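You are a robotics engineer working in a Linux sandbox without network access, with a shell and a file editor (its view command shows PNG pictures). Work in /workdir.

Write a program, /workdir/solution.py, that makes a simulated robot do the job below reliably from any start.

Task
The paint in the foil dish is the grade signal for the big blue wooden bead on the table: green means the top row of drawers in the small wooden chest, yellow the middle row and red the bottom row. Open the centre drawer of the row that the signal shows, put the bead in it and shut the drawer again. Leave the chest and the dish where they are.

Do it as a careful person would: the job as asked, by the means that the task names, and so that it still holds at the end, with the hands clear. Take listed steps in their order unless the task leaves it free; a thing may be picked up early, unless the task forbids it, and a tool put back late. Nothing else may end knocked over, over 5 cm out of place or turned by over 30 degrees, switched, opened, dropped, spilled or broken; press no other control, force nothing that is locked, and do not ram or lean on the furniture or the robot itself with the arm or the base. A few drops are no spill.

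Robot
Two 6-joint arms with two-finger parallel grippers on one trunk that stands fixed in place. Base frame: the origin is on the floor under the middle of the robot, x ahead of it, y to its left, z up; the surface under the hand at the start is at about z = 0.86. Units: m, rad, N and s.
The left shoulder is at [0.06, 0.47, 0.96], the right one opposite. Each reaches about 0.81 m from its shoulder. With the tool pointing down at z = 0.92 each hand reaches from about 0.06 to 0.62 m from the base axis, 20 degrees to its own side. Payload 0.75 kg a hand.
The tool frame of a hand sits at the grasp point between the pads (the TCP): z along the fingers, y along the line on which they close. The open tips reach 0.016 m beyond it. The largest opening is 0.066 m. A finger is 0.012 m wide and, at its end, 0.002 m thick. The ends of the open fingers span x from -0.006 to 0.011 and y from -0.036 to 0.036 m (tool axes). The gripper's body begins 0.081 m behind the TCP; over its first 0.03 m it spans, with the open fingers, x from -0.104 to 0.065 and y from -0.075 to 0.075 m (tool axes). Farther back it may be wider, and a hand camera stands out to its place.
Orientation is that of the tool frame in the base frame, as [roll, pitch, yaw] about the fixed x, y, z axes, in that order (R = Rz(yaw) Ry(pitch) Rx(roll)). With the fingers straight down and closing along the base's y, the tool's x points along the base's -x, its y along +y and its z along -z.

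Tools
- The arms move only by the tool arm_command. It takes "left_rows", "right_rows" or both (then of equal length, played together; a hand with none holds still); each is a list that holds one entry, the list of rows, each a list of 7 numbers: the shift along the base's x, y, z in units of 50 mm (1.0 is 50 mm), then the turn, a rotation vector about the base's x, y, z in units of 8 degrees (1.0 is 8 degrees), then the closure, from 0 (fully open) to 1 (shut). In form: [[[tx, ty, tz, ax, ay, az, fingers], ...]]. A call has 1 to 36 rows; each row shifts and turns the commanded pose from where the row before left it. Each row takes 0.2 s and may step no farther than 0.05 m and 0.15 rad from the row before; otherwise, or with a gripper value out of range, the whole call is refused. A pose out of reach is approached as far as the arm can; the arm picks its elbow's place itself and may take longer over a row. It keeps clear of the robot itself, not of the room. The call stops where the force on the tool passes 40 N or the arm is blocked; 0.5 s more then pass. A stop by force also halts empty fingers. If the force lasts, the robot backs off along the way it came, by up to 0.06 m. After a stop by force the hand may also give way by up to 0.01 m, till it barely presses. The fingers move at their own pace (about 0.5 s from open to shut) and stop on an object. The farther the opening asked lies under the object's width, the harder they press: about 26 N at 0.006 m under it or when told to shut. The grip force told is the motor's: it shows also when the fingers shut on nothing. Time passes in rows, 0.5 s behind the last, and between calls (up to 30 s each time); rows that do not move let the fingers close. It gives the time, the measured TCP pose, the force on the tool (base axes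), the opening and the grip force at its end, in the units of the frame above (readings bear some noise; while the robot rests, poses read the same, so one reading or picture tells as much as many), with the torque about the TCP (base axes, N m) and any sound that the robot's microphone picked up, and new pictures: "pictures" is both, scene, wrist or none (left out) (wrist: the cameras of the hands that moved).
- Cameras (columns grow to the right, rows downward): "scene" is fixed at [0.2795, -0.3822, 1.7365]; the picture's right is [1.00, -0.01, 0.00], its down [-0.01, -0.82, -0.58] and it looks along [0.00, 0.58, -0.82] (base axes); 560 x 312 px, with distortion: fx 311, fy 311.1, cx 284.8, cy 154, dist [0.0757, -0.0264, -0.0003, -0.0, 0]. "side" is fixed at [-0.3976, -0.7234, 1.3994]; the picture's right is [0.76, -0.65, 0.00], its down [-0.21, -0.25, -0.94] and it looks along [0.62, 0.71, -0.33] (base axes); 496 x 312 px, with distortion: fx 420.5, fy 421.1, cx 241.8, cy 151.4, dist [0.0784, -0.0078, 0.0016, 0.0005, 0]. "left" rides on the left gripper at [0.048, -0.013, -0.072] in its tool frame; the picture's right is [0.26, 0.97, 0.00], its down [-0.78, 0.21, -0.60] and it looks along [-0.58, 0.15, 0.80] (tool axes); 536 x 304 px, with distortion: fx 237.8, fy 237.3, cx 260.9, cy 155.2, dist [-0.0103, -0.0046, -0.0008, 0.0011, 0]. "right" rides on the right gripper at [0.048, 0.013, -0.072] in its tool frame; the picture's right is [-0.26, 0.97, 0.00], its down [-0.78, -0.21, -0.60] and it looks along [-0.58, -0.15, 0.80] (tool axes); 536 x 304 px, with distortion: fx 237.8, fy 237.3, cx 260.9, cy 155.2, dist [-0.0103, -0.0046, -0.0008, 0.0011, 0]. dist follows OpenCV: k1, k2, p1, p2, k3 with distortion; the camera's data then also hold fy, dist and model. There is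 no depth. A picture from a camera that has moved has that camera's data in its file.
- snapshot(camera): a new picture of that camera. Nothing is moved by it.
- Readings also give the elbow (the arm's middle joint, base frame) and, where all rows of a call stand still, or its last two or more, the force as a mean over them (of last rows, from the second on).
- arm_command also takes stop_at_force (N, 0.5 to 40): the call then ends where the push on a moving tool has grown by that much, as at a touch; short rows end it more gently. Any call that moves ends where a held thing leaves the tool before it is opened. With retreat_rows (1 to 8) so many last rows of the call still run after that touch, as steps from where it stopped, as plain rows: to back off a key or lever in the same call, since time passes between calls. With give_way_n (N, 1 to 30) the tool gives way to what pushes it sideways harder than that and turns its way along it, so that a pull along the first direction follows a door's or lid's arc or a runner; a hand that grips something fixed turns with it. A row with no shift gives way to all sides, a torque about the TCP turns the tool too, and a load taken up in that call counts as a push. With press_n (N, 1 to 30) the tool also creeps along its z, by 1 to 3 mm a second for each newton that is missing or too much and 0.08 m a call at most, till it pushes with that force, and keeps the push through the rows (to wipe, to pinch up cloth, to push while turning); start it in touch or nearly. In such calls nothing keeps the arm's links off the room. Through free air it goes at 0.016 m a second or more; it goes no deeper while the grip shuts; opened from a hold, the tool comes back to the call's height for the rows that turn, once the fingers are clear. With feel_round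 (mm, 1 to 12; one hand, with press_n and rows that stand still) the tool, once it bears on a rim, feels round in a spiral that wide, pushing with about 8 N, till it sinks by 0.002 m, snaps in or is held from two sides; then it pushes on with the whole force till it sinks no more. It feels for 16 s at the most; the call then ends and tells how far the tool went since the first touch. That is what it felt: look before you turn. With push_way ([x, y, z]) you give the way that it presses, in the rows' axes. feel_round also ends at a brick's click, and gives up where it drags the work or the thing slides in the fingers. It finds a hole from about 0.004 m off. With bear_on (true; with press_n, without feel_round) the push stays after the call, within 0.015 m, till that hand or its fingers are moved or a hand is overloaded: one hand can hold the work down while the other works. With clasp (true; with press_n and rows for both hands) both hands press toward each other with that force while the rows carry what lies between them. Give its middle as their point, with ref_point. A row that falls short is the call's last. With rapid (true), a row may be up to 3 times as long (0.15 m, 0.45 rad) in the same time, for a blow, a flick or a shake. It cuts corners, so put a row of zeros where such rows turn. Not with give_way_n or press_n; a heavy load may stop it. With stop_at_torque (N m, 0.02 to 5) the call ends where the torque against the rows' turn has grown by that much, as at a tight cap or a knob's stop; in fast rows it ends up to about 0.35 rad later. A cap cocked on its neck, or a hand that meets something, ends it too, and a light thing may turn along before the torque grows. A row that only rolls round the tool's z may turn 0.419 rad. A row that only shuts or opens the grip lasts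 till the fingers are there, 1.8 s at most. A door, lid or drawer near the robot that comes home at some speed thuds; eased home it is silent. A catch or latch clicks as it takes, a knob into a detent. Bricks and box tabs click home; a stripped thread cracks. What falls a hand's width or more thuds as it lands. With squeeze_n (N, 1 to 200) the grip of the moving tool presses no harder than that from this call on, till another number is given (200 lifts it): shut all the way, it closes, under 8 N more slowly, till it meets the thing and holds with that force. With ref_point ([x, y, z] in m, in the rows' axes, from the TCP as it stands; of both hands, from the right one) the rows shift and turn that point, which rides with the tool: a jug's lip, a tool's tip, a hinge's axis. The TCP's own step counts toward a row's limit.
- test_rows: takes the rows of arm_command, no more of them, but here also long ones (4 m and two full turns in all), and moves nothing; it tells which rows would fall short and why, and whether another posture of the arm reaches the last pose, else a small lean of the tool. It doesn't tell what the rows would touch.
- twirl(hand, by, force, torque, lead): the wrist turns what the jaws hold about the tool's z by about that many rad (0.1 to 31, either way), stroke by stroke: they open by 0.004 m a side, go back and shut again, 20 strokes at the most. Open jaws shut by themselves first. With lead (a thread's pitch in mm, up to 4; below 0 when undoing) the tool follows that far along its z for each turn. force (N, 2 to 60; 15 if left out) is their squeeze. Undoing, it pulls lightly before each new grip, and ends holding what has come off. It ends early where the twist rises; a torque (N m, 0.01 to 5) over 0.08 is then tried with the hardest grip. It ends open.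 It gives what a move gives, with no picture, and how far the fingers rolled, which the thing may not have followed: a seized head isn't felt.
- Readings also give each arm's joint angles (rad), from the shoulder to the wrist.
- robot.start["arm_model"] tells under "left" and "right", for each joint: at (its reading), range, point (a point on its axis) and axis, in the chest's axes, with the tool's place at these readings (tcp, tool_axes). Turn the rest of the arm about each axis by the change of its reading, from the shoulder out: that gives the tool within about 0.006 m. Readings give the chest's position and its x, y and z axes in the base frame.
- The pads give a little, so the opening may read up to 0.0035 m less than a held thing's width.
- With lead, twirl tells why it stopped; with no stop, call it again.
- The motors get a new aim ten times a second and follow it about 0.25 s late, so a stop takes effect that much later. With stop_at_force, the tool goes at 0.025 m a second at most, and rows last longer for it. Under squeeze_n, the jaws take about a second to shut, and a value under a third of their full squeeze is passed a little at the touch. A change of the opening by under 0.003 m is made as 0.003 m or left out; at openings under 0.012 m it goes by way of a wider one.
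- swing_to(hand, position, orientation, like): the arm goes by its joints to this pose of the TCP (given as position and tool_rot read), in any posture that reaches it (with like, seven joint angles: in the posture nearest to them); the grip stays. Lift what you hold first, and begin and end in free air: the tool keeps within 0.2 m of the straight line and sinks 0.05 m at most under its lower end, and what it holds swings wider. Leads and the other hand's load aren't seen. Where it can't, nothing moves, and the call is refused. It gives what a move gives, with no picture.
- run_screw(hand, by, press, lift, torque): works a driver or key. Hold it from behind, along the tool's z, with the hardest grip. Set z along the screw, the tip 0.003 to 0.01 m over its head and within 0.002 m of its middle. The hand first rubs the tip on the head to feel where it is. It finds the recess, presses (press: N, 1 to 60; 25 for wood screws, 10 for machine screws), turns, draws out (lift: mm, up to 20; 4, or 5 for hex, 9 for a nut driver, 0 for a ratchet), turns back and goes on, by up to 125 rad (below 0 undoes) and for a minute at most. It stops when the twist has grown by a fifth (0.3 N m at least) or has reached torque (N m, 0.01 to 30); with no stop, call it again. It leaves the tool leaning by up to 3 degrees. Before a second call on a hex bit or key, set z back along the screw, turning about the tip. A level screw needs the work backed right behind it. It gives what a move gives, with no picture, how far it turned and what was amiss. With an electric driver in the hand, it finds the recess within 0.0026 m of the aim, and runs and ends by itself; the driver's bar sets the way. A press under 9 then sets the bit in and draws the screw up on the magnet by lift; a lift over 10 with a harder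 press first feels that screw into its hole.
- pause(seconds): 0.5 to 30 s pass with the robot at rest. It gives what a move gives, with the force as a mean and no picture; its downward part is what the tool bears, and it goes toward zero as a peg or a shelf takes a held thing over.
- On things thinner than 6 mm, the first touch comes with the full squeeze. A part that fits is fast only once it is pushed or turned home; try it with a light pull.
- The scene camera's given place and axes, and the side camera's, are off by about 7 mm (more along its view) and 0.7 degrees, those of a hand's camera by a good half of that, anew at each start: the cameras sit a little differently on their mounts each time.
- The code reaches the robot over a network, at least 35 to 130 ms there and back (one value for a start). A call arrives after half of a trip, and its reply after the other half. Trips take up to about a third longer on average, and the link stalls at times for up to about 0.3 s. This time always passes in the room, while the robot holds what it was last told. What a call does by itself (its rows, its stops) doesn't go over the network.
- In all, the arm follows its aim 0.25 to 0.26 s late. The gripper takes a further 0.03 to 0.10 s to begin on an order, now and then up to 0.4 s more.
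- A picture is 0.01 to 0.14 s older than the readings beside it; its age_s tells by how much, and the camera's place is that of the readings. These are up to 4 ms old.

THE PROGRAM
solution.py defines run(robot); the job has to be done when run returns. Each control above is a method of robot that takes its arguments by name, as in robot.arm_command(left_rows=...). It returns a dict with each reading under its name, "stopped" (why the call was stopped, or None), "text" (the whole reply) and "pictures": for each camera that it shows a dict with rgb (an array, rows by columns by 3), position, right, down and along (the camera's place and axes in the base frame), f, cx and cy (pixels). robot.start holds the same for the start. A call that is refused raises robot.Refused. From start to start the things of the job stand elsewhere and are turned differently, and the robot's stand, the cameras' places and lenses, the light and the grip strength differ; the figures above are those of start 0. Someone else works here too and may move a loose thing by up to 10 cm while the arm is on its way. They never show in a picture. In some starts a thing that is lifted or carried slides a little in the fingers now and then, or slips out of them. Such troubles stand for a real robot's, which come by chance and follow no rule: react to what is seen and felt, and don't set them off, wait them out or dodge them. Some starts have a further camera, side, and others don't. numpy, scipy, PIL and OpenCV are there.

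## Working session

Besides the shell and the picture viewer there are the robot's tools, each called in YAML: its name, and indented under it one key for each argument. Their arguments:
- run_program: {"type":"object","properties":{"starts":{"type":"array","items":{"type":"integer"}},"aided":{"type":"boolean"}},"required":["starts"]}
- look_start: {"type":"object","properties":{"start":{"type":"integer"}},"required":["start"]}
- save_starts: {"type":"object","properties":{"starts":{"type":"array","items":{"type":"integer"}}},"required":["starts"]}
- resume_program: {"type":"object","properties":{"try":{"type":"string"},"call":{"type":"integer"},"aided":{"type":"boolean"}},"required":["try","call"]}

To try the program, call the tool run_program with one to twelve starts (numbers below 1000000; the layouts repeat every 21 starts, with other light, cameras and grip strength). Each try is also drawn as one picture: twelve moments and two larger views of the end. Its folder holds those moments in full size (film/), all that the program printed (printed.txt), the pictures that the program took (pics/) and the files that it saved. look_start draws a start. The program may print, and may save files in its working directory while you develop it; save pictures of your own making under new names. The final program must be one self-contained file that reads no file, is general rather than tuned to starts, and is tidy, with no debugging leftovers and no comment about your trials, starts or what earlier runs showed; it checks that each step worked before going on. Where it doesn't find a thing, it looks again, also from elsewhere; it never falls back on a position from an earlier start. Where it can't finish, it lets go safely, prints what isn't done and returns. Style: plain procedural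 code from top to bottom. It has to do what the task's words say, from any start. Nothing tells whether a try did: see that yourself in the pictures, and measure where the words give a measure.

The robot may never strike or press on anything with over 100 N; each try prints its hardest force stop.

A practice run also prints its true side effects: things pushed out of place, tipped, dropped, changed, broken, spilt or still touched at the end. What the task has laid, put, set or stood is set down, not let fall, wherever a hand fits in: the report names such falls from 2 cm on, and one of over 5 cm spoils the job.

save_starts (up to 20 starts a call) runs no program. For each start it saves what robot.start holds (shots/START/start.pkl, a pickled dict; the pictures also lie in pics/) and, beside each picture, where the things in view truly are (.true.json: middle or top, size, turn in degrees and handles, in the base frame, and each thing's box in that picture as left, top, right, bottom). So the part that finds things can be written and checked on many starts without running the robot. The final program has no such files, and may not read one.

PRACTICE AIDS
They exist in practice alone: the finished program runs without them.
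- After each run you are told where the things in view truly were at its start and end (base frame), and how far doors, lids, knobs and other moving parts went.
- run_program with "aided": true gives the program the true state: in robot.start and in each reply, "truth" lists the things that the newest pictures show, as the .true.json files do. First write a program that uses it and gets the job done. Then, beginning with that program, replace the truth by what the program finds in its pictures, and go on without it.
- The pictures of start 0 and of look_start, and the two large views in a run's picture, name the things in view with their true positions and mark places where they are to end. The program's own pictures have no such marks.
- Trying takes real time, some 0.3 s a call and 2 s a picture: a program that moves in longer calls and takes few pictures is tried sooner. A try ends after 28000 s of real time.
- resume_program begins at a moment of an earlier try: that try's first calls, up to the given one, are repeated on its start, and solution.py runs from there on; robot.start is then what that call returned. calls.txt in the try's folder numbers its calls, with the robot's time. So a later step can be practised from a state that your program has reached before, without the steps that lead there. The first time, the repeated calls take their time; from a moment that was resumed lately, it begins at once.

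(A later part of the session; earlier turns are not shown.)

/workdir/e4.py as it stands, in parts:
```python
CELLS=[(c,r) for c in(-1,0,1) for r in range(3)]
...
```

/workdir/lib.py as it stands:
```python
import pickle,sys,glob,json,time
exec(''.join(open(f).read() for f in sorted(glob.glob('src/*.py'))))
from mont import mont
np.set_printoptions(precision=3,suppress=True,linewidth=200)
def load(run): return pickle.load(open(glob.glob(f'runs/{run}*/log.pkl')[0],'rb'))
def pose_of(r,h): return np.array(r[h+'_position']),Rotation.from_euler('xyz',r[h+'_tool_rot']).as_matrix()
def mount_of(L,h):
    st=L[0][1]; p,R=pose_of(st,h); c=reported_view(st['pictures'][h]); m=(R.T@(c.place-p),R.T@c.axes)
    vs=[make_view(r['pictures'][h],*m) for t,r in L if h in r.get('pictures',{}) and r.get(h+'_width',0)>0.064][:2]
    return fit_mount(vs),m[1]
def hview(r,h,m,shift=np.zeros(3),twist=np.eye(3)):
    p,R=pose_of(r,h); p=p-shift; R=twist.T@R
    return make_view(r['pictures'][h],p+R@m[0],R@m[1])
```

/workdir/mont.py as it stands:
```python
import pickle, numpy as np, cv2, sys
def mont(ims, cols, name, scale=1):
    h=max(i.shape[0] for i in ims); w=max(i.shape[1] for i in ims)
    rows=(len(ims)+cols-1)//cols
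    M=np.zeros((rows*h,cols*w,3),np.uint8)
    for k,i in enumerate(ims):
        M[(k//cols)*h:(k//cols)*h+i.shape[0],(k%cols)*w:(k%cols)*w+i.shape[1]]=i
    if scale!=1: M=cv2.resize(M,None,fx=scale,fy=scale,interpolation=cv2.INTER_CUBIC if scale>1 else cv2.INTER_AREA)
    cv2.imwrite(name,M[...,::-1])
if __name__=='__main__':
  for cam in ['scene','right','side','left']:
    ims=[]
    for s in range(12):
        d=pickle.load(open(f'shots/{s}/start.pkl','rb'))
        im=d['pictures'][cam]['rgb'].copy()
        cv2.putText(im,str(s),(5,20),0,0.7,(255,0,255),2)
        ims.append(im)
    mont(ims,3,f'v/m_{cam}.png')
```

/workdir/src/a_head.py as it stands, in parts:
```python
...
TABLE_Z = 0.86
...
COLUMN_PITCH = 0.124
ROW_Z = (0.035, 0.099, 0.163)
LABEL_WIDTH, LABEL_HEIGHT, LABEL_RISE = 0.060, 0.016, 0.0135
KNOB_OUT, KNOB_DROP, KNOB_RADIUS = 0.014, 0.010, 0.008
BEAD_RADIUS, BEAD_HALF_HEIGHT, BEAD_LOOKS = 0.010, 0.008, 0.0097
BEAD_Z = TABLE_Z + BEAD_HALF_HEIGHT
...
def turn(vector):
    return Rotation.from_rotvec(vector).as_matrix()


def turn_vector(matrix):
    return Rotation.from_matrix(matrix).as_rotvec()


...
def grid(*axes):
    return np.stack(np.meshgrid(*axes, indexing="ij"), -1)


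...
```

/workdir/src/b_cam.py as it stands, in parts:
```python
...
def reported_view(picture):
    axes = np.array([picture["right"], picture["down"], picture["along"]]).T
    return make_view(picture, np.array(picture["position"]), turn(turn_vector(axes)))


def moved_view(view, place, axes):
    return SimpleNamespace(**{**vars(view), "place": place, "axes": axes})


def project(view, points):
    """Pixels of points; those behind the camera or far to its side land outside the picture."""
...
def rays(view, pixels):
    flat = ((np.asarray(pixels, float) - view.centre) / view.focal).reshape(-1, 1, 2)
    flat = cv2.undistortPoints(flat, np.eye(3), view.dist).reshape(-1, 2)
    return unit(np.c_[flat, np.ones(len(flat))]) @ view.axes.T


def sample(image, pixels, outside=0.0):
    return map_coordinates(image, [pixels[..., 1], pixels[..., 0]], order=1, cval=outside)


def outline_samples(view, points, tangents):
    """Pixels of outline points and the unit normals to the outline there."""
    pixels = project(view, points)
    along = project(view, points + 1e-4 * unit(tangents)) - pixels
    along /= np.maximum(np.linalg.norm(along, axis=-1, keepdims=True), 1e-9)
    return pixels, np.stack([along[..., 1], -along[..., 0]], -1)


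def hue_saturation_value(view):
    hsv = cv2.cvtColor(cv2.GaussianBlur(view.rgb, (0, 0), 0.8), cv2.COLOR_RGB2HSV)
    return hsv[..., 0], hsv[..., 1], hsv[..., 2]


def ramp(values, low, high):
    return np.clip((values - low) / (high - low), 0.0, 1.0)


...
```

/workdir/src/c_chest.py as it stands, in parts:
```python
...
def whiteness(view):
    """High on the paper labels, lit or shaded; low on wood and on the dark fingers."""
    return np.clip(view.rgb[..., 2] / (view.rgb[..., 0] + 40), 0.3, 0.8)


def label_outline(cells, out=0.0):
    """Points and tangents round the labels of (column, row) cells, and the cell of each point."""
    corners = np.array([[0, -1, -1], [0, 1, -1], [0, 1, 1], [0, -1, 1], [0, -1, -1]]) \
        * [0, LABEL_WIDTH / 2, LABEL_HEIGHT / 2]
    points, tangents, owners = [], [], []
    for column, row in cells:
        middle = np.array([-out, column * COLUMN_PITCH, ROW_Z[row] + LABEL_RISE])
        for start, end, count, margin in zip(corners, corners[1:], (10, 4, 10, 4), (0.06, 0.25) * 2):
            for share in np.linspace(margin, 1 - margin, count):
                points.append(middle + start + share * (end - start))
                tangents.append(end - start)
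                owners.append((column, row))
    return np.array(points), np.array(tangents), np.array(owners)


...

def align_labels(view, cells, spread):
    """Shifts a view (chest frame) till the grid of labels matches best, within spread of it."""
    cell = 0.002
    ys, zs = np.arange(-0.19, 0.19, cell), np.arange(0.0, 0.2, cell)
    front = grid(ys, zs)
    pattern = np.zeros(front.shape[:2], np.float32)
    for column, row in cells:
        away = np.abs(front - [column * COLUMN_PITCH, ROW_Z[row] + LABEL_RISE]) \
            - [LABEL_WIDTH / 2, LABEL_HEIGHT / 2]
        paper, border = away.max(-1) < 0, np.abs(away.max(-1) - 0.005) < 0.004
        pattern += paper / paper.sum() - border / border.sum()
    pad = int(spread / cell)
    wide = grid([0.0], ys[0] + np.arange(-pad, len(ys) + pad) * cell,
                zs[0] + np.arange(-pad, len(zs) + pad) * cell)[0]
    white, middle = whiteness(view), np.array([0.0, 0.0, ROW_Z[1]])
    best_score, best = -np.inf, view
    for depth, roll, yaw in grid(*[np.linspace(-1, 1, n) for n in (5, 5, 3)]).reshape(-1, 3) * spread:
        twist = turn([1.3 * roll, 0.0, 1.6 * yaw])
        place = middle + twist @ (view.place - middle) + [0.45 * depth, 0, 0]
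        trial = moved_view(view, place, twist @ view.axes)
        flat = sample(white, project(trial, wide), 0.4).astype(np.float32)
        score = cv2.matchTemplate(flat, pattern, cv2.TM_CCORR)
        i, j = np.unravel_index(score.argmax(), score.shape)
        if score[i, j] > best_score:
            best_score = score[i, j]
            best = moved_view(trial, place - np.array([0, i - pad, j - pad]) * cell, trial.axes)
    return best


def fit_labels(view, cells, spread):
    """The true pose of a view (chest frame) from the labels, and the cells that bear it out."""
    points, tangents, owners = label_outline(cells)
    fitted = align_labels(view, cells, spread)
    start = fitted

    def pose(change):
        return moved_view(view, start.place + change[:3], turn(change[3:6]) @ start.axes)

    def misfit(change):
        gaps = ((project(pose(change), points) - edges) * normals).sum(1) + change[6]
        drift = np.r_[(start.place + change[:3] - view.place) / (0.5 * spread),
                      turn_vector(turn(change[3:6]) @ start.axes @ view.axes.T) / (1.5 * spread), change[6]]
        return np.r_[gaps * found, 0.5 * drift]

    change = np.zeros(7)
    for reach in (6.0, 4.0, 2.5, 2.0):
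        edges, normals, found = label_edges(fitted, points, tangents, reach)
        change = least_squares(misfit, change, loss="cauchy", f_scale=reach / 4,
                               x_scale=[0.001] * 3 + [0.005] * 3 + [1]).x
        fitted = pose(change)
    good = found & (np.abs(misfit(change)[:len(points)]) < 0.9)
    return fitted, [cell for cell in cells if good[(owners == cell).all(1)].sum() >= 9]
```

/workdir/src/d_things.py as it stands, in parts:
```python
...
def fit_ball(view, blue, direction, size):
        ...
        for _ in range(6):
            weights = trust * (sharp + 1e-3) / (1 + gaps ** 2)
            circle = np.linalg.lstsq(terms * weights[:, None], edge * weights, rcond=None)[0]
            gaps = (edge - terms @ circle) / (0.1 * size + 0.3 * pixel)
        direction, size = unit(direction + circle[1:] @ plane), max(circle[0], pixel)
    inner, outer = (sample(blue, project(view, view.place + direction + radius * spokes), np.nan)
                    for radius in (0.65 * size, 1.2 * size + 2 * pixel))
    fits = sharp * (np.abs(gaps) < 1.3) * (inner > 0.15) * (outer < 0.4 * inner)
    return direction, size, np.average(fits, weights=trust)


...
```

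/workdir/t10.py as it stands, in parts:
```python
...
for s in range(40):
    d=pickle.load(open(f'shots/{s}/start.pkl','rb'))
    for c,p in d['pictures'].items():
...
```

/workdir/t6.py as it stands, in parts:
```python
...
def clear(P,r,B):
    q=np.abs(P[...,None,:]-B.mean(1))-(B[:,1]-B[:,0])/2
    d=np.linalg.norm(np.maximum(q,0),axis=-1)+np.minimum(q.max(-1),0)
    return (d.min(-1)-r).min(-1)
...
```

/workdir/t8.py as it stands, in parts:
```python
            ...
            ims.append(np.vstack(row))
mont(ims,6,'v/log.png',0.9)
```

```bash
cd /workdir && sed -i 's/0.008, 0.0097/0.008, 0.0098/' src/a_head.py && sed -i 's/    return direction, size, np.average(fits, weights=trust)/    return direction, size - 0.65 * pixel, np.average(fits, weights=trust)/' src/d_things.py && cat > t11.py <<'E'
from lib import *
ims=[]
cell=0.002
P=grid(0.35+np.arange(50,-51,-1)*cell,-0.34+np.arange(50,-51,-1)*cell,[TABLE_Z+0.01])[:,:,0]
for s in range(0,40,2):
    d=pickle.load(open(f'shots/{s}/start.pkl','rb'))
    for c in('right','scene','side'):
        v=reported_view(d['pictures'][c]); px=project(v,P)
        im=np.dstack([sample(v.rgb[...,k],px) for k in range(3)]).astype(np.uint8)
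        ims.append(cv2.resize(im,None,fx=1.5,fy=1.5))
mont(ims,12,'v/log.png')
E
python t11.py; python - <<'E'
import json
for t in json.load(open('/workdir/shots/0/pics/000_scene.true.json')) if isinstance(json.load(open('/workdir/shots/0/pics/000_scene.true.json')),list) else [json.load(open('/workdir/shots/0/pics/000_scene.true.json'))]: print(str(t)[:1500])
E
```

```text
{'time_s': 0.0, 'things': [{'name': 'blanks drawer', 'centre': [0.535, 0.04, 0.949], 'handles': [[0.451, 0.04, 0.949]], 'moves': 'slides', 'axis': [-1.0, 0.0, 0.0], 'now': 0.0, 'shut_open': [0.0, 0.11], 'box': [340, 165, 352, 210]}, {'name': 'big bead', 'centre': [0.34, -0.16, 0.868], 'size': [0.02, 0.02, 0.016], 'yaw': 180.0, 'tilt': 0, 'foot_top_z': [0.86, 0.876], 'box': [300, 266, 308, 274]}, {'name': 'badges drawer', 'centre': [0.535, -0.084, 1.013], 'handles': [[0.451, -0.084, 1.013]], 'moves': 'slides', 'axis': [-1.0, 0.0, 0.0], 'now': 0.0, 'shut_open': [0.0, 0.11], 'box': [349, 193, 365, 247]}, {'name': 'beads drawer', 'centre': [0.535, 0.04, 1.013], 'handles': [[0.451, 0.04, 1.013]], 'moves': 'slides', 'axis': [-1.0, 0.0, 0.0], 'now': 0.0, 'shut_open': [0.0, 0.11], 'box': [343, 152, 357, 200]}, {'name': 'pegs drawer', 'centre': [0.535, -0.084, 0.949], 'handles': [[0.451, -0.084, 0.949]], 'moves': 'slides', 'axis': [-1.0, 0.0, 0.0], 'now': 0.0, 'shut_open': [0.0, 0.11], 'box': [345, 204, 359, 256]}, {'name': 'small wooden chest', 'centre': [0.54, 0.04, 0.959], 'size': [0.15, 0.378, 0.198], 'yaw': 180.0, 'tilt': 0, 'foot_top_z': [0.86, 1.058], 'box': [336, 112, 436, 268]}, {'name': 'foil dish', 'centre': [0.35, -0.34, 0.872], 'size': [0.124, 0.12, 0.024], 'yaw': 180.0, 'tilt': 0, 'foot_top_z': [0.86, 0.884]}, {'name': 'erasers drawer', 'centre': [0.535, -0.084, 0.885], 'handles': [[0.451, -0.084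, 0.885]], 'moves': 'slides', 'axis': [-1.0, 0.0, 0.0], 'now': 0.0, 'shut_op
```

View /workdir/v/log.png

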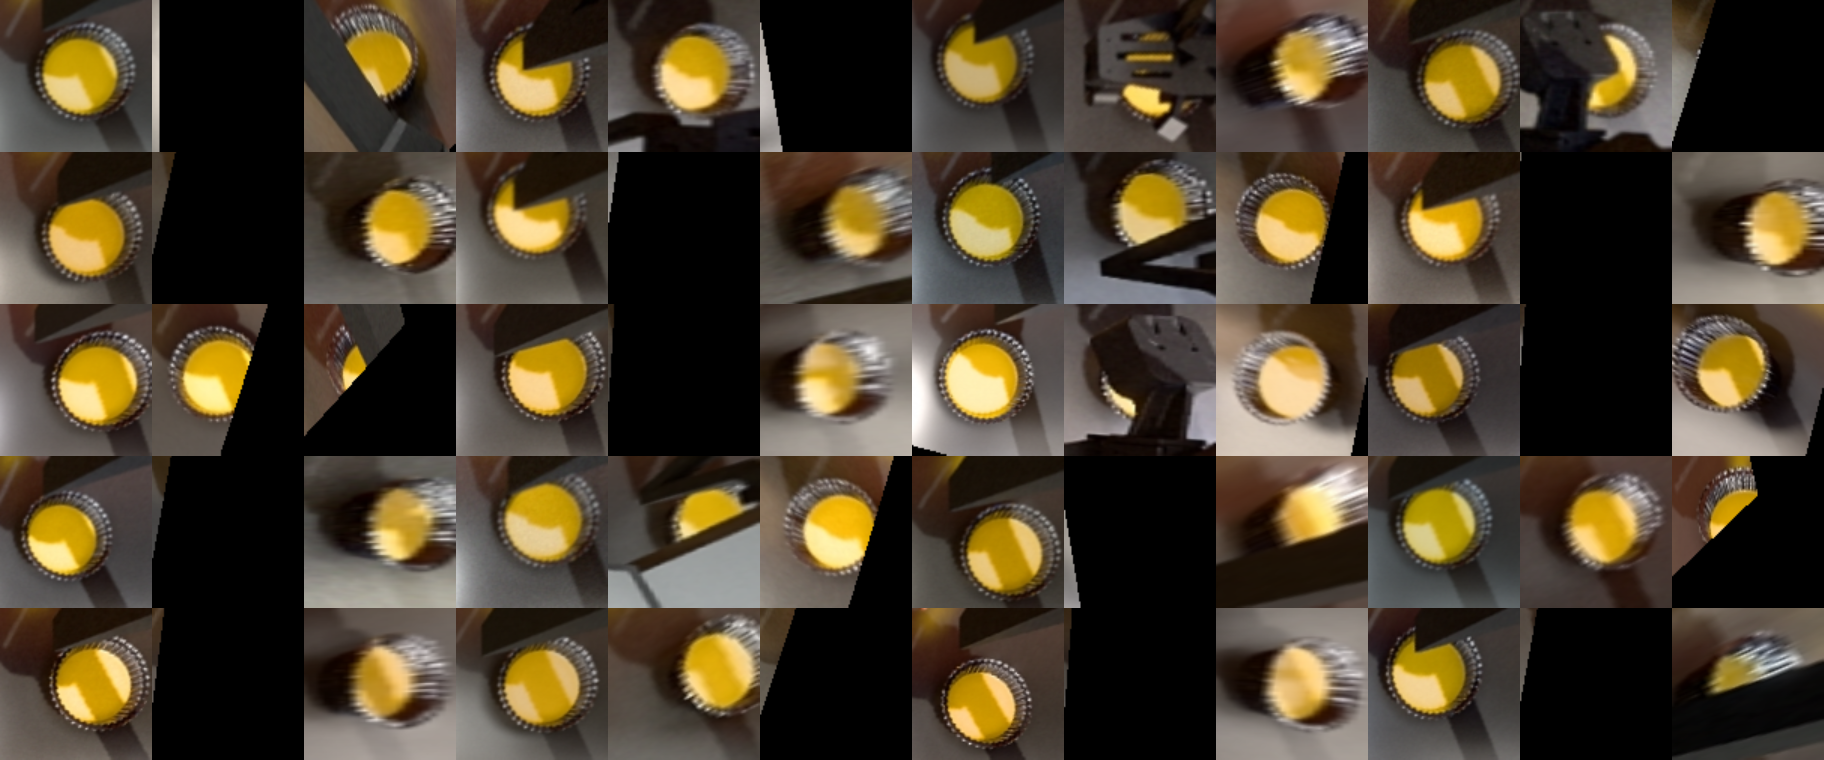

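```bash
cd /workdir && cat >> src/d_things.py <<'E'


def find_dish(views):
    """The paint's colour and the dish's place: a disc of one colour in a glittering rim."""
    cell = 0.004
    points = grid(np.arange(0.1, 1.0, cell), np.arange(-0.85, 0.85, cell), [TABLE_Z + 0.01])[:, :, 0]
    offsets = grid(*[np.arange(-18, 19) * cell] * 2)
    radius = np.linalg.norm(offsets, axis=-1)
    sector = np.floor(np.arctan2(offsets[..., 1], offsets[..., 0]) / (np.pi / 4)) % 8
    paint, rim = (radius > 0.015) & (radius < 0.04), (radius > 0.053) & (radius < 0.068)

    def mean_over(image, mask):
        return cv2.filter2D(image, -1, (mask / mask.sum()).astype(np.float32))

    def weakest_sectors(scores):
        return np.sort(scores, 0)[:3].mean(0)

    votes = {colour: 0.0 for colour in PAINT_HUES}
    for view in views:
        pixels = project(view, points)
        hue, saturation, value = hue_saturation_value(view)
        grey = np.log(view.rgb.min(2) + 20)
        glitter = sample(np.abs(grey - cv2.GaussianBlur(grey, (0, 0), 1.5)), pixels)
        foil = ramp(weakest_sectors([mean_over(glitter, rim & (sector == k)) for k in range(8)]), 0.01, 0.05)
        for colour, (middle, width) in PAINT_HUES.items():
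            match = sample(ramp(np.abs((hue - middle + 180) % 360 - 180), width + 4, width - 4)
                           * ramp(saturation, 0.12, 0.25) * ramp(value, 45, 75), pixels)
            pale = sample(saturation * value, pixels) * match
            disc = weakest_sectors([mean_over(match, paint & (sector == k))
                                    - mean_over(pale, rim & (sector == k)) / (mean_over(pale, paint) + 1)
                                    for k in range(8)])
            spot = cv2.dilate(ramp(disc, 0.3, 0.8) * foil, np.ones((9, 9)))
            votes[colour] = votes[colour] + cv2.GaussianBlur(spot, (0, 0), 2)
    ranked = sorted(votes, key=lambda colour: -votes[colour].max())
    best, second = votes[ranked[0]], votes[ranked[1]]
    print(ranked[0], best.max().round(2), second.max().round(2), end=' ')
    if best.max() < 0.7 + second.max():
        return None
    return ranked[0], points[np.unravel_index(best.argmax(), best.shape)]
E
sed -i 's/^ROW_OF_COLOUR = .*/ROW_OF_COLOUR = {"red": 0, "yellow": 1, "green": 2}\nPAINT_HUES = {"red": (358, 22), "yellow": (49, 23), "green": (125, 49)}/' src/a_head.py
cat > t12.py <<'E'
from lib import *
def recolour(v,col):
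    if col=='yellow': return v
    c=project(v,np.array([0.35,-0.34,0.87]))
    Y,X=np.mgrid[:v.rgb.shape[0],:v.rgb.shape[1]]
    d=rays(v,np.c_[X.ravel(),Y.ravel()]); P=v.place+d*((0.87-v.place[2])/np.minimum(d[:,2],-1e-3))[:,None]
    near=(np.linalg.norm(P[:,:2]-[0.35,-0.34],axis=1)<0.085).reshape(X.shape)
    r,g,b=[(v.rgb[...,k]/255)**2.2 for k in range(3)]
    h,s,val=hue_saturation_value(v); m=near*ramp(s,0.15,0.3)*ramp(h,22,30)
    y=np.maximum(r-b,0); new=np.dstack([b+0.7*y,b+0.02*y,b+0.02*y] if col=='red' else [b+0.03*y,b+0.35*y,b+0.05*y])
    out=(new**(1/2.2)*255)*m[...,None]+v.rgb*(1-m[...,None])
    return SimpleNamespace(**{**vars(v),'rgb':out.astype(np.float32)})
if __name__=='__main__':
  ims=[]
  for s in range(0,40,2):
    d=pickle.load(open(f'shots/{s}/start.pkl','rb')); V=[reported_view(p) for p in d['pictures'].values()]
    for col in('yellow','red','green'):
        W=[recolour(v,col) for v in V]; t=time.time(); r=find_dish(W); print(None if r is None else ((r[1][:2]-[0.35,-0.34])*1000).round(),end=' | ')
    print(round(time.time()-t,1))
E
python t12.py
```

```text
yellow 1.52 0.21 [10. -2.] | red 1.47 0.2 [10. -2.] | green 1.38 0.21 [10. -2.] | 1.7
yellow 1.24 0.05 [-2. -6.] | red 1.2 0.16 [ -2. -10.] | green 0.92 0.16 [ -2. -10.] | 1.6
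yellow 1.95 0.07 [14. -2.] | red 1.91 0.33 [14. -2.] | green 1.7 0.33 [14. -2.] | 1.6
yellow 1.24 0.08 [-10. -26.] | red 1.26 0.25 [-10. -26.] | green 1.04 0.25 [ -6. -26.] | 1.6
yellow 1.98 0.29 [ -6. -18.] | red 1.98 0.26 [-10. -18.] | green 1.99 0.29 [ -6. -18.] | 1.5
yellow 1.13 0.0 [  2. -18.] | red 1.12 0.11 [  2. -18.] | green 1.02 0.11 [ 10. -18.] | 1.5
yellow 2.95 0.05 [14. -2.] | red 2.93 0.27 [14. -2.] | green 2.17 0.27 [18. -6.] | 1.7
yellow 1.76 0.03 [ -2. -22.] | red 1.67 0.16 [ -2. -22.] | green 1.29 0.16 [  2. -22.] | 1.5
yellow 1.14 0.04 [ 2. -6.] | red 1.1 0.04 [ 2. -6.] | green 0.64 0.04 None | 1.6
yellow 1.91 0.23 [  6. -10.] | red 1.91 0.15 [  2. -10.] | green 1.75 0.23 [  2. -10.] | 1.7
yellow 1.99 0.05 [2. 2.] | red 1.8 0.26 [-2.  6.] | yellow 0.26 0.05 None | 1.5
yellow 2.0 0.15 [ 6. 18.] | red 1.99 0.38 [ 6. 18.] | green 2.0 0.38 [ 6. 22.] | 1.5
yellow 1.71 0.22 [-2. -6.] | red 1.69 0.21 [-2. -6.] | green 1.35 0.22 [ 2. -6.] | 1.6
yellow 2.59 0.21 [ 14. -14.] | red 2.34 0.12 [ 14. -10.] | green 0.8 0.21 None | 1.5
yellow 1.04 0.05 [ -6. -22.] | red 1.06 0.13 [-10. -18.] | green 1.04 0.13 [-10. -18.] | 1.5
yellow 1.99 0.44 [10. -2.] | red 1.99 0.3 [10. -2.] | green 1.79 0.44 [10. -2.] | 1.5
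yellow 1.99 0.02 [ -2. -18.] | red 1.98 0.33 [ -2. -18.] | green 1.94 0.33 [ -2. -14.] | 1.5
yellow 1.83 0.07 [  6. -30.] | red 1.91 0.0 [  6. -26.] | green 1.91 0.07 [  6. -26.] | 1.5
yellow 1.95 0.07 [-14.  -2.] | red 1.94 0.48 [-18.  -2.] | green 1.85 0.48 [-18.  -2.] | 1.6
yellow 1.0 0.24 [10. 18.] | red 1.0 0.63 None | green 0.9 0.63 None | 1.5
```

```bash
cd /workdir && python - <<'E'
s=open('src/c_chest.py').read()
a=s.index("def label_outline"); b=s.index("def align_labels"); c=s.index("def fit_labels")
new_outline='''def outlines(cells, width, height, rise, out=0.0):
    """Points and tangents round a rectangle on each (column, row) cell, and the cell of each point."""
    corners = np.array([[0, -1, -1], [0, 1, -1], [0, 1, 1], [0, -1, 1], [0, -1, -1]]) * [0, width / 2, height / 2]
    points, tangents, owners = [], [], []
    for column, row in cells:
        middle = np.array([-out, column * COLUMN_PITCH, ROW_Z[row] + rise])
        for start, end, count, margin in zip(corners, corners[1:], (10, 4, 10, 4), (0.06, 0.25) * 2):
            for share in np.linspace(margin, 1 - margin, count):
                points.append(middle + start + share * (end - start))
                tangents.append(end - start)
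                owners.append((column, row))
    return np.array(points), np.array(tangents), np.array(owners)


def label_response(view, lines, outward):
    """How clearly paper meets wood at each pixel of the lines, going outward."""
    blue = np.sqrt(cv2.GaussianBlur(view.rgb[..., 2], (0, 0), 0.6))
    white = cv2.GaussianBlur(whiteness(view), (0, 0), 0.6)
    inside, beyond = sample(white, lines - 2 * outward, np.nan), sample(white, lines + 2 * outward, np.nan)
    red = sample(view.rgb[..., 0], lines + 2 * outward) / (1 + sample(view.rgb[..., 0], lines - 2 * outward))
    paper_on_wood = (inside - beyond > 0.08) & (inside > 0.45) & (red > 0.4)
    return (sample(blue, lines - 0.75 * outward) - sample(blue, lines + 0.75 * outward)) * paper_on_wood / 0.3


def gap_response(view, lines, outward):
    """How clearly a dark gap runs through wood at each pixel of the lines."""
    red = np.log(cv2.GaussianBlur(view.rgb[..., 0], (0, 0), 0.6) + 10)
    flanks = np.minimum(sample(red, lines - 3 * outward), sample(red, lines + 3 * outward))
    return (flanks - sample(red, lines)) * (flanks > np.log(50)) / 0.15


def find_edges(view, points, tangents, response, reach):
    """The strongest response within reach pixels of each outline point, and which are clear."""
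    pixels, normals = outline_samples(view, points, tangents)
    steps = np.arange(-reach, reach + 0.01, 0.25)
    strength = response(view, pixels[:, None] + steps[:, None] * normals[:, None], normals[:, None])
    best = strength.argmax(1)
    found = (strength.max(1) > 1) & (best > 0) & (best < len(steps) - 1)
    return pixels + steps[best][:, None] * normals, normals, found


'''
new_fit='''def fit_front(view, cells, spread):
    """The true pose of a view (chest frame) from labels and gaps, and the cells that bear it out."""
    *labels, owners = outlines(cells, LABEL_WIDTH, LABEL_HEIGHT, LABEL_RISE)
    gaps = outlines(cells, GAP_WIDTH, GAP_HEIGHT, 0.0)[:2]
    points = np.r_[labels[0], gaps[0]]
    on_label = np.arange(len(points)) < len(owners)
    start = fitted = align_labels(view, cells, spread)

    def pose(change):
        return moved_view(view, start.place + change[:3], turn(change[3:6]) @ start.axes)

    def misfit(change):
        misses = ((project(pose(change), points) - edges) * normals).sum(1) + change[6] * on_label
        drift = np.r_[(start.place + change[:3] - view.place) / (0.5 * spread),
                      turn_vector(turn(change[3:6]) @ start.axes @ view.axes.T) / (1.5 * spread), change[6]]
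        return np.r_[misses * found, 0.5 * drift]

    change = np.zeros(7)
    for reach, gap_reach in ((6.0, 0.0), (4.0, 0.0), (3.0, 4.0), (2.5, 3.0), (2.0, 2.0)):
        edges, normals, found = map(np.concatenate, zip(find_edges(fitted, *labels, label_response, reach),
                                                        find_edges(fitted, *gaps, gap_response, gap_reach)))
        change = least_squares(misfit, change, loss="cauchy", f_scale=reach / 4,
                               x_scale=[0.001] * 3 + [0.005] * 3 + [1]).x
        fitted = pose(change)
    good = found & (np.abs(misfit(change)[:len(points)]) < 0.9)
    fitted.n = (good[on_label].sum(), found[on_label].sum(), good[~on_label].sum(), found[~on_label].sum()); fitted.dbg=(points,edges,found,good,normals)
    return fitted, [cell for cell in cells if good[on_label][(owners == cell).all(1)].sum() >= 9]


'''
open('src/c_chest.py','w').write(s[:a]+new_outline+s[b:c]+new_fit)
E
sed -i 's/^KNOB_OUT/GAP_WIDTH, GAP_HEIGHT = 0.117, 0.057\nKNOB_OUT/' src/a_head.py
cat > t13.py <<'E'
from lib import *
O=np.array([0.465,0.04,0.86]); CELLS=[(c,r) for c in(-1,0,1) for r in range(3)]
ims=[]
for s in(4,21,30,7):
    L=load(f'006_start{s}'); m=mount_of(L,'left'); sh=np.zeros(3); tw=np.eye(3); first=True
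    for i,(tag,r) in enumerate(L):
        if tag in('front','drawer') and r.get('pictures'):
            v=hview(r,'left',m,sh,tw); cs=CELLS if tag=='front' else [c for c in CELLS if c!=(0,0)]
            t=time.time(); f,ok=fit_front(moved_view(v,v.place-O,v.axes),cs,0.07 if first else 0.025); first=False
            R=f.axes@m[1].T; p=f.place+O-R@m[0]; pr,Rr=pose_of(r,'left'); a,b=pr-p,Rr@R.T
            print(s,i,len(ok),np.array(f.n),(a*1000).round(1),np.degrees(turn_vector(b)).round(1),round(time.time()-t,1))
            if len(ok)>=1: sh,tw=a,b
            if s in(4,7):
                im=cv2.resize(v.rgb.astype(np.uint8),None,fx=1,fy=1); pts,e,fo,go,n=f.dbg
                for q,x,y in zip(project(f,pts),fo,go): cv2.circle(im,tuple(q.round().astype(int).tolist()),1,(0,255,0) if y else (255,0,0) if x else (0,0,255),-1)
                ims.append(im[::-1,::-1])
mont(ims,3,'v/log.png')
E
python t13.py
```

```text
4 9 7 [192 195  37  44] [ -5.8 -15.3   5.8] [ 0.2 -4.1 -4.2] 0.5
4 11 7 [173 178 115 122] [-14.8 -22.    4.1] [ 2.  -2.4 -6.3] 0.3
4 13 2 [64 65 53 74] [-14.6 -22.4   3.4] [ 2.2 -2.3 -6.5] 0.3
4 18 1 [35 35 27 32] [-14.6 -22.3   3.9] [ 2.4 -2.5 -6.6] 0.3
4 27 5 [119 122  75  87] [-16.  -22.4   2.9] [ 1.6 -1.8 -6.4] 0.3
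4 29 6 [107 108  84  88] [ -6.  -15.4   4.6] [ 0.5 -4.1 -5.1] 0.3
4 31 2 [55 58 54 55] [ -2.3 -10.   -1.1] [ 0.4 -4.8 -3.3] 0.3
4 33 3 [66 70 40 41] [ -0.7 -10.1   0.1] [ 0.7 -4.5 -4. ] 0.3
4 35 3 [47 50 20 24] [-7.9  7.  -0.4] [ 0.6 -6.5 -2.7] 0.3
21 9 8 [205 209  85  93] [-3.3 -0.8  0.8] [-0.5  2.7 -2.1] 0.4
21 11 6 [165 170 142 150] [-3.2  1.5 -1.5] [ 0.2  2.3 -0.8] 0.3
21 13 2 [69 70 59 81] [-2.9  2.1 -1.2] [ 0.   2.2 -0.6] 0.3
21 18 2 [40 40 30 38] [-3.   2.1 -1.1] [-0.1  2.1 -0.9] 0.3
21 27 5 [110 113  82  94] [-3.6  0.3 -1.2] [ 0.3  2.6 -0.3] 0.3
21 29 5 [115 115  98 101] [-3.  -2.6  1.9] [-1.1  2.5 -1.6] 0.3
21 31 4 [63 64 53 53] [-1.6 -2.8  3.3] [-2.6  1.6 -2.2] 0.3
21 33 3 [66 67 55 56] [-1.9 -3.4  3.4] [-2.7  1.6 -1.9] 0.3
21 35 2 [36 40 23 25] [-6.2 16.6  5.2] [-2.5 -0.4 -1.9] 0.3
30 9 7 [177 180  32  36] [-1.  -0.4 -1.2] [-1.3  0.8  1.1] 0.4
30 11 6 [161 170 120 128] [ 0.5  1.6 -1.6] [-1.5  0.8  1.5] 0.3
30 13 2 [67 69 48 70] [ 0.9  2.2 -1.4] [-1.6  0.4  1.6] 0.3
30 18 1 [39 39 29 37] [ 1.   2.3 -1.3] [-1.7  0.   1.5] 0.2
30 27 5 [110 113  71  82] [ 0.2  1.5 -1.9] [-1.5  0.6  1.8] 0.3
30 29 5 [98 98 76 78] [-0.6 -0.4 -0.3] [-1.3  1.   1.6] 0.2
30 31 3 [62 64 37 37] [-0.1 -0.9  0.9] [-1.1  0.9  1.3] 0.3
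30 33 3 [65 65 35 38] [-0.5 -1.4  0.8] [-1.3  0.7  1.4] 0.3
30 35 2 [36 38 16 17] [-6.2 27.5  0.9] [-0.9 -1.1  1.5] 0.3
7 9 8 [213 214  80  88] [ 3.2 -7.7  6.5] [ 4.7 -3.5 -6.9] 0.4
7 11 7 [172 173 133 144] [ -4.9 -15.2   6.7] [ 7.1 -3.3 -7. ] 0.3
7 13 4 [85 85 62 82] [ -5.1 -16.1   6.6] [ 7.4 -2.8 -7.2] 0.3
7 22 2 [45 46 23 29] [ -5.5 -16.1   6.8] [ 7.6 -2.8 -7.2] 0.2
7 31 5 [101 107  79  94] [ -4.8 -16.2   6.5] [ 6.8 -2.5 -7.3] 0.3
7 33 5 [ 92  92 101 102] [ 2.4 -8.9  5.6] [ 4.9 -3.1 -7.6] 0.3
7 35 2 [59 64 53 56] [ 3.2 -4.5  0.4] [ 3.2 -3.  -7.4] 0.3
7 37 3 [60 61 44 44] [ 3.5 -3.7  0.6] [ 3.2 -2.8 -8.3] 0.3
7 39 2 [46 51 24 27] [25.1 20.1  2.2] [ 3.   3.  -7.8] 0.3
```

View /workdir/v/log.png

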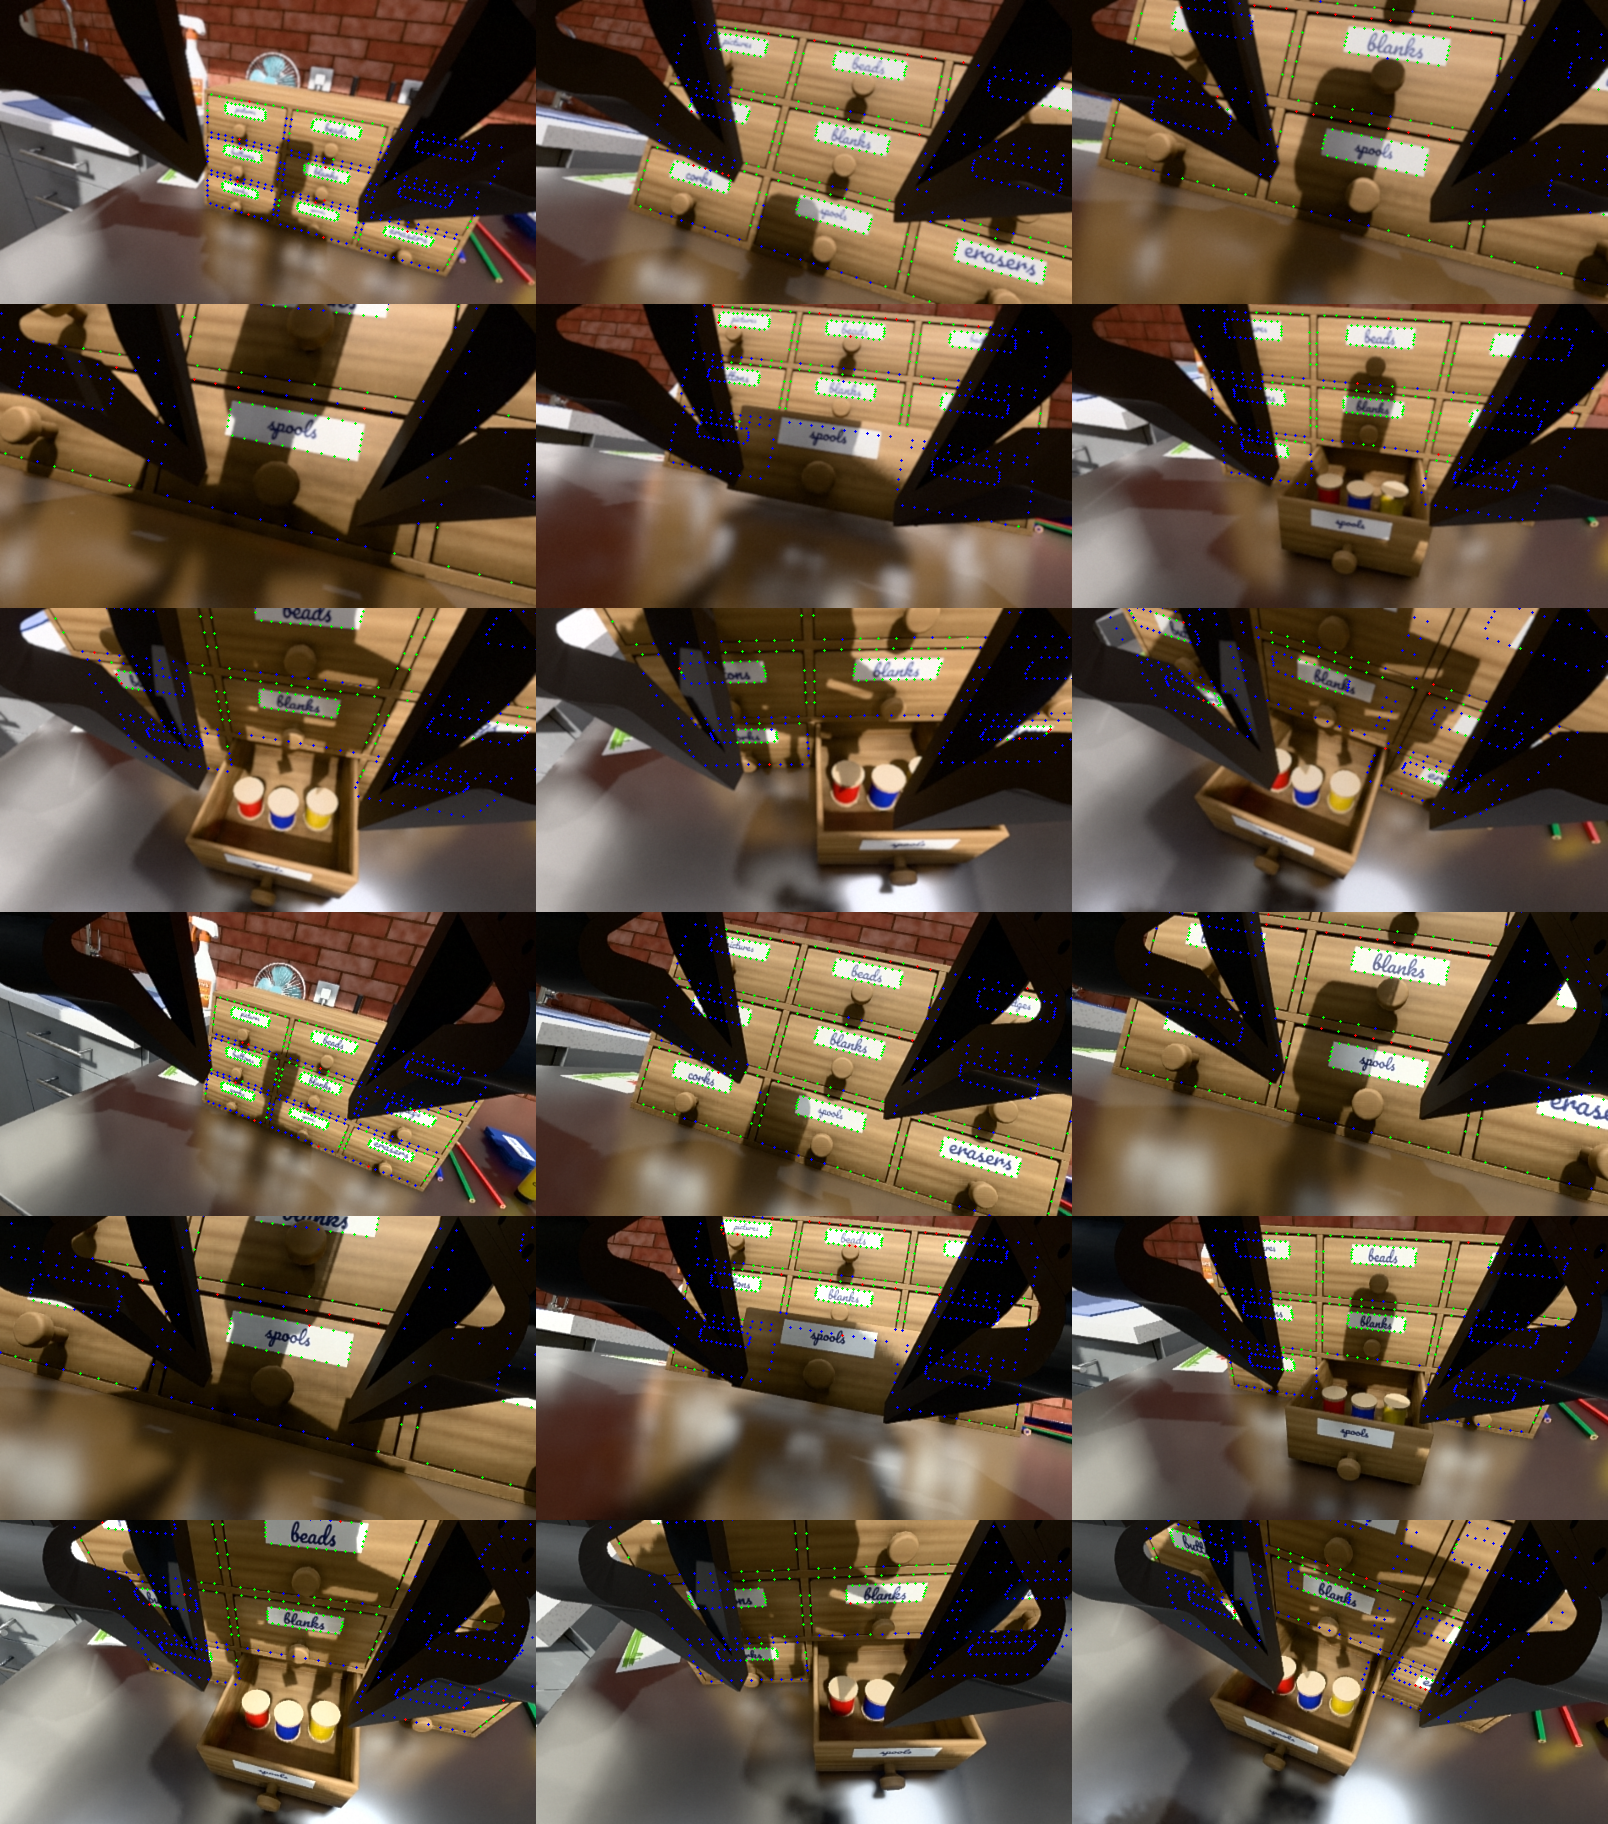

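```bash
cd /workdir && cat > t14.py <<'E'
from lib import *
O=np.array([0.465,0.04,0.86]); CELLS=[(c,r) for c in(-1,0,1) for r in range(3) if (c,r)!=(0,0)]
ims=[]
for s,i,sh,tw in((21,35,[-1.9,-3.4,3.4],[-2.7,1.6,-1.9]),(30,35,[-.5,-1.4,.8],[-1.3,.7,1.4])):
    L=load(f'006_start{s}'); m=mount_of(L,'left'); r=L[i][1]
    v=hview(r,'left',m,np.array(sh)/1000,turn(np.radians(tw))); v=moved_view(v,v.place-O,v.axes)
    a=align_labels(v,CELLS,0.025); print((a.place-v.place)*1000,np.degrees(turn_vector(a.axes@v.axes.T)))
    for w,base in((v,v.rgb),(a,v.rgb),(a,np.dstack([(whiteness(v)-0.3)*500]*3))):
        im=base.astype(np.uint8).copy()
        for q in project(w,np.r_[outlines(CELLS,LABEL_WIDTH,LABEL_HEIGHT,LABEL_RISE)[0],outlines(CELLS,GAP_WIDTH,GAP_HEIGHT,0)[0]]): cv2.circle(im,tuple(q.round().astype(int).tolist()),1,(0,255,0),-1)
        ims.append(im[::-1,::-1])
mont(ims,3,'v/log.png')
E
python t14.py
```

```text
[ -5.625 -16.037   2.792] [-0.931 -0.     0.   ]
[ -7.134 -11.95    5.226] [-1.862 -0.    -2.292]
```

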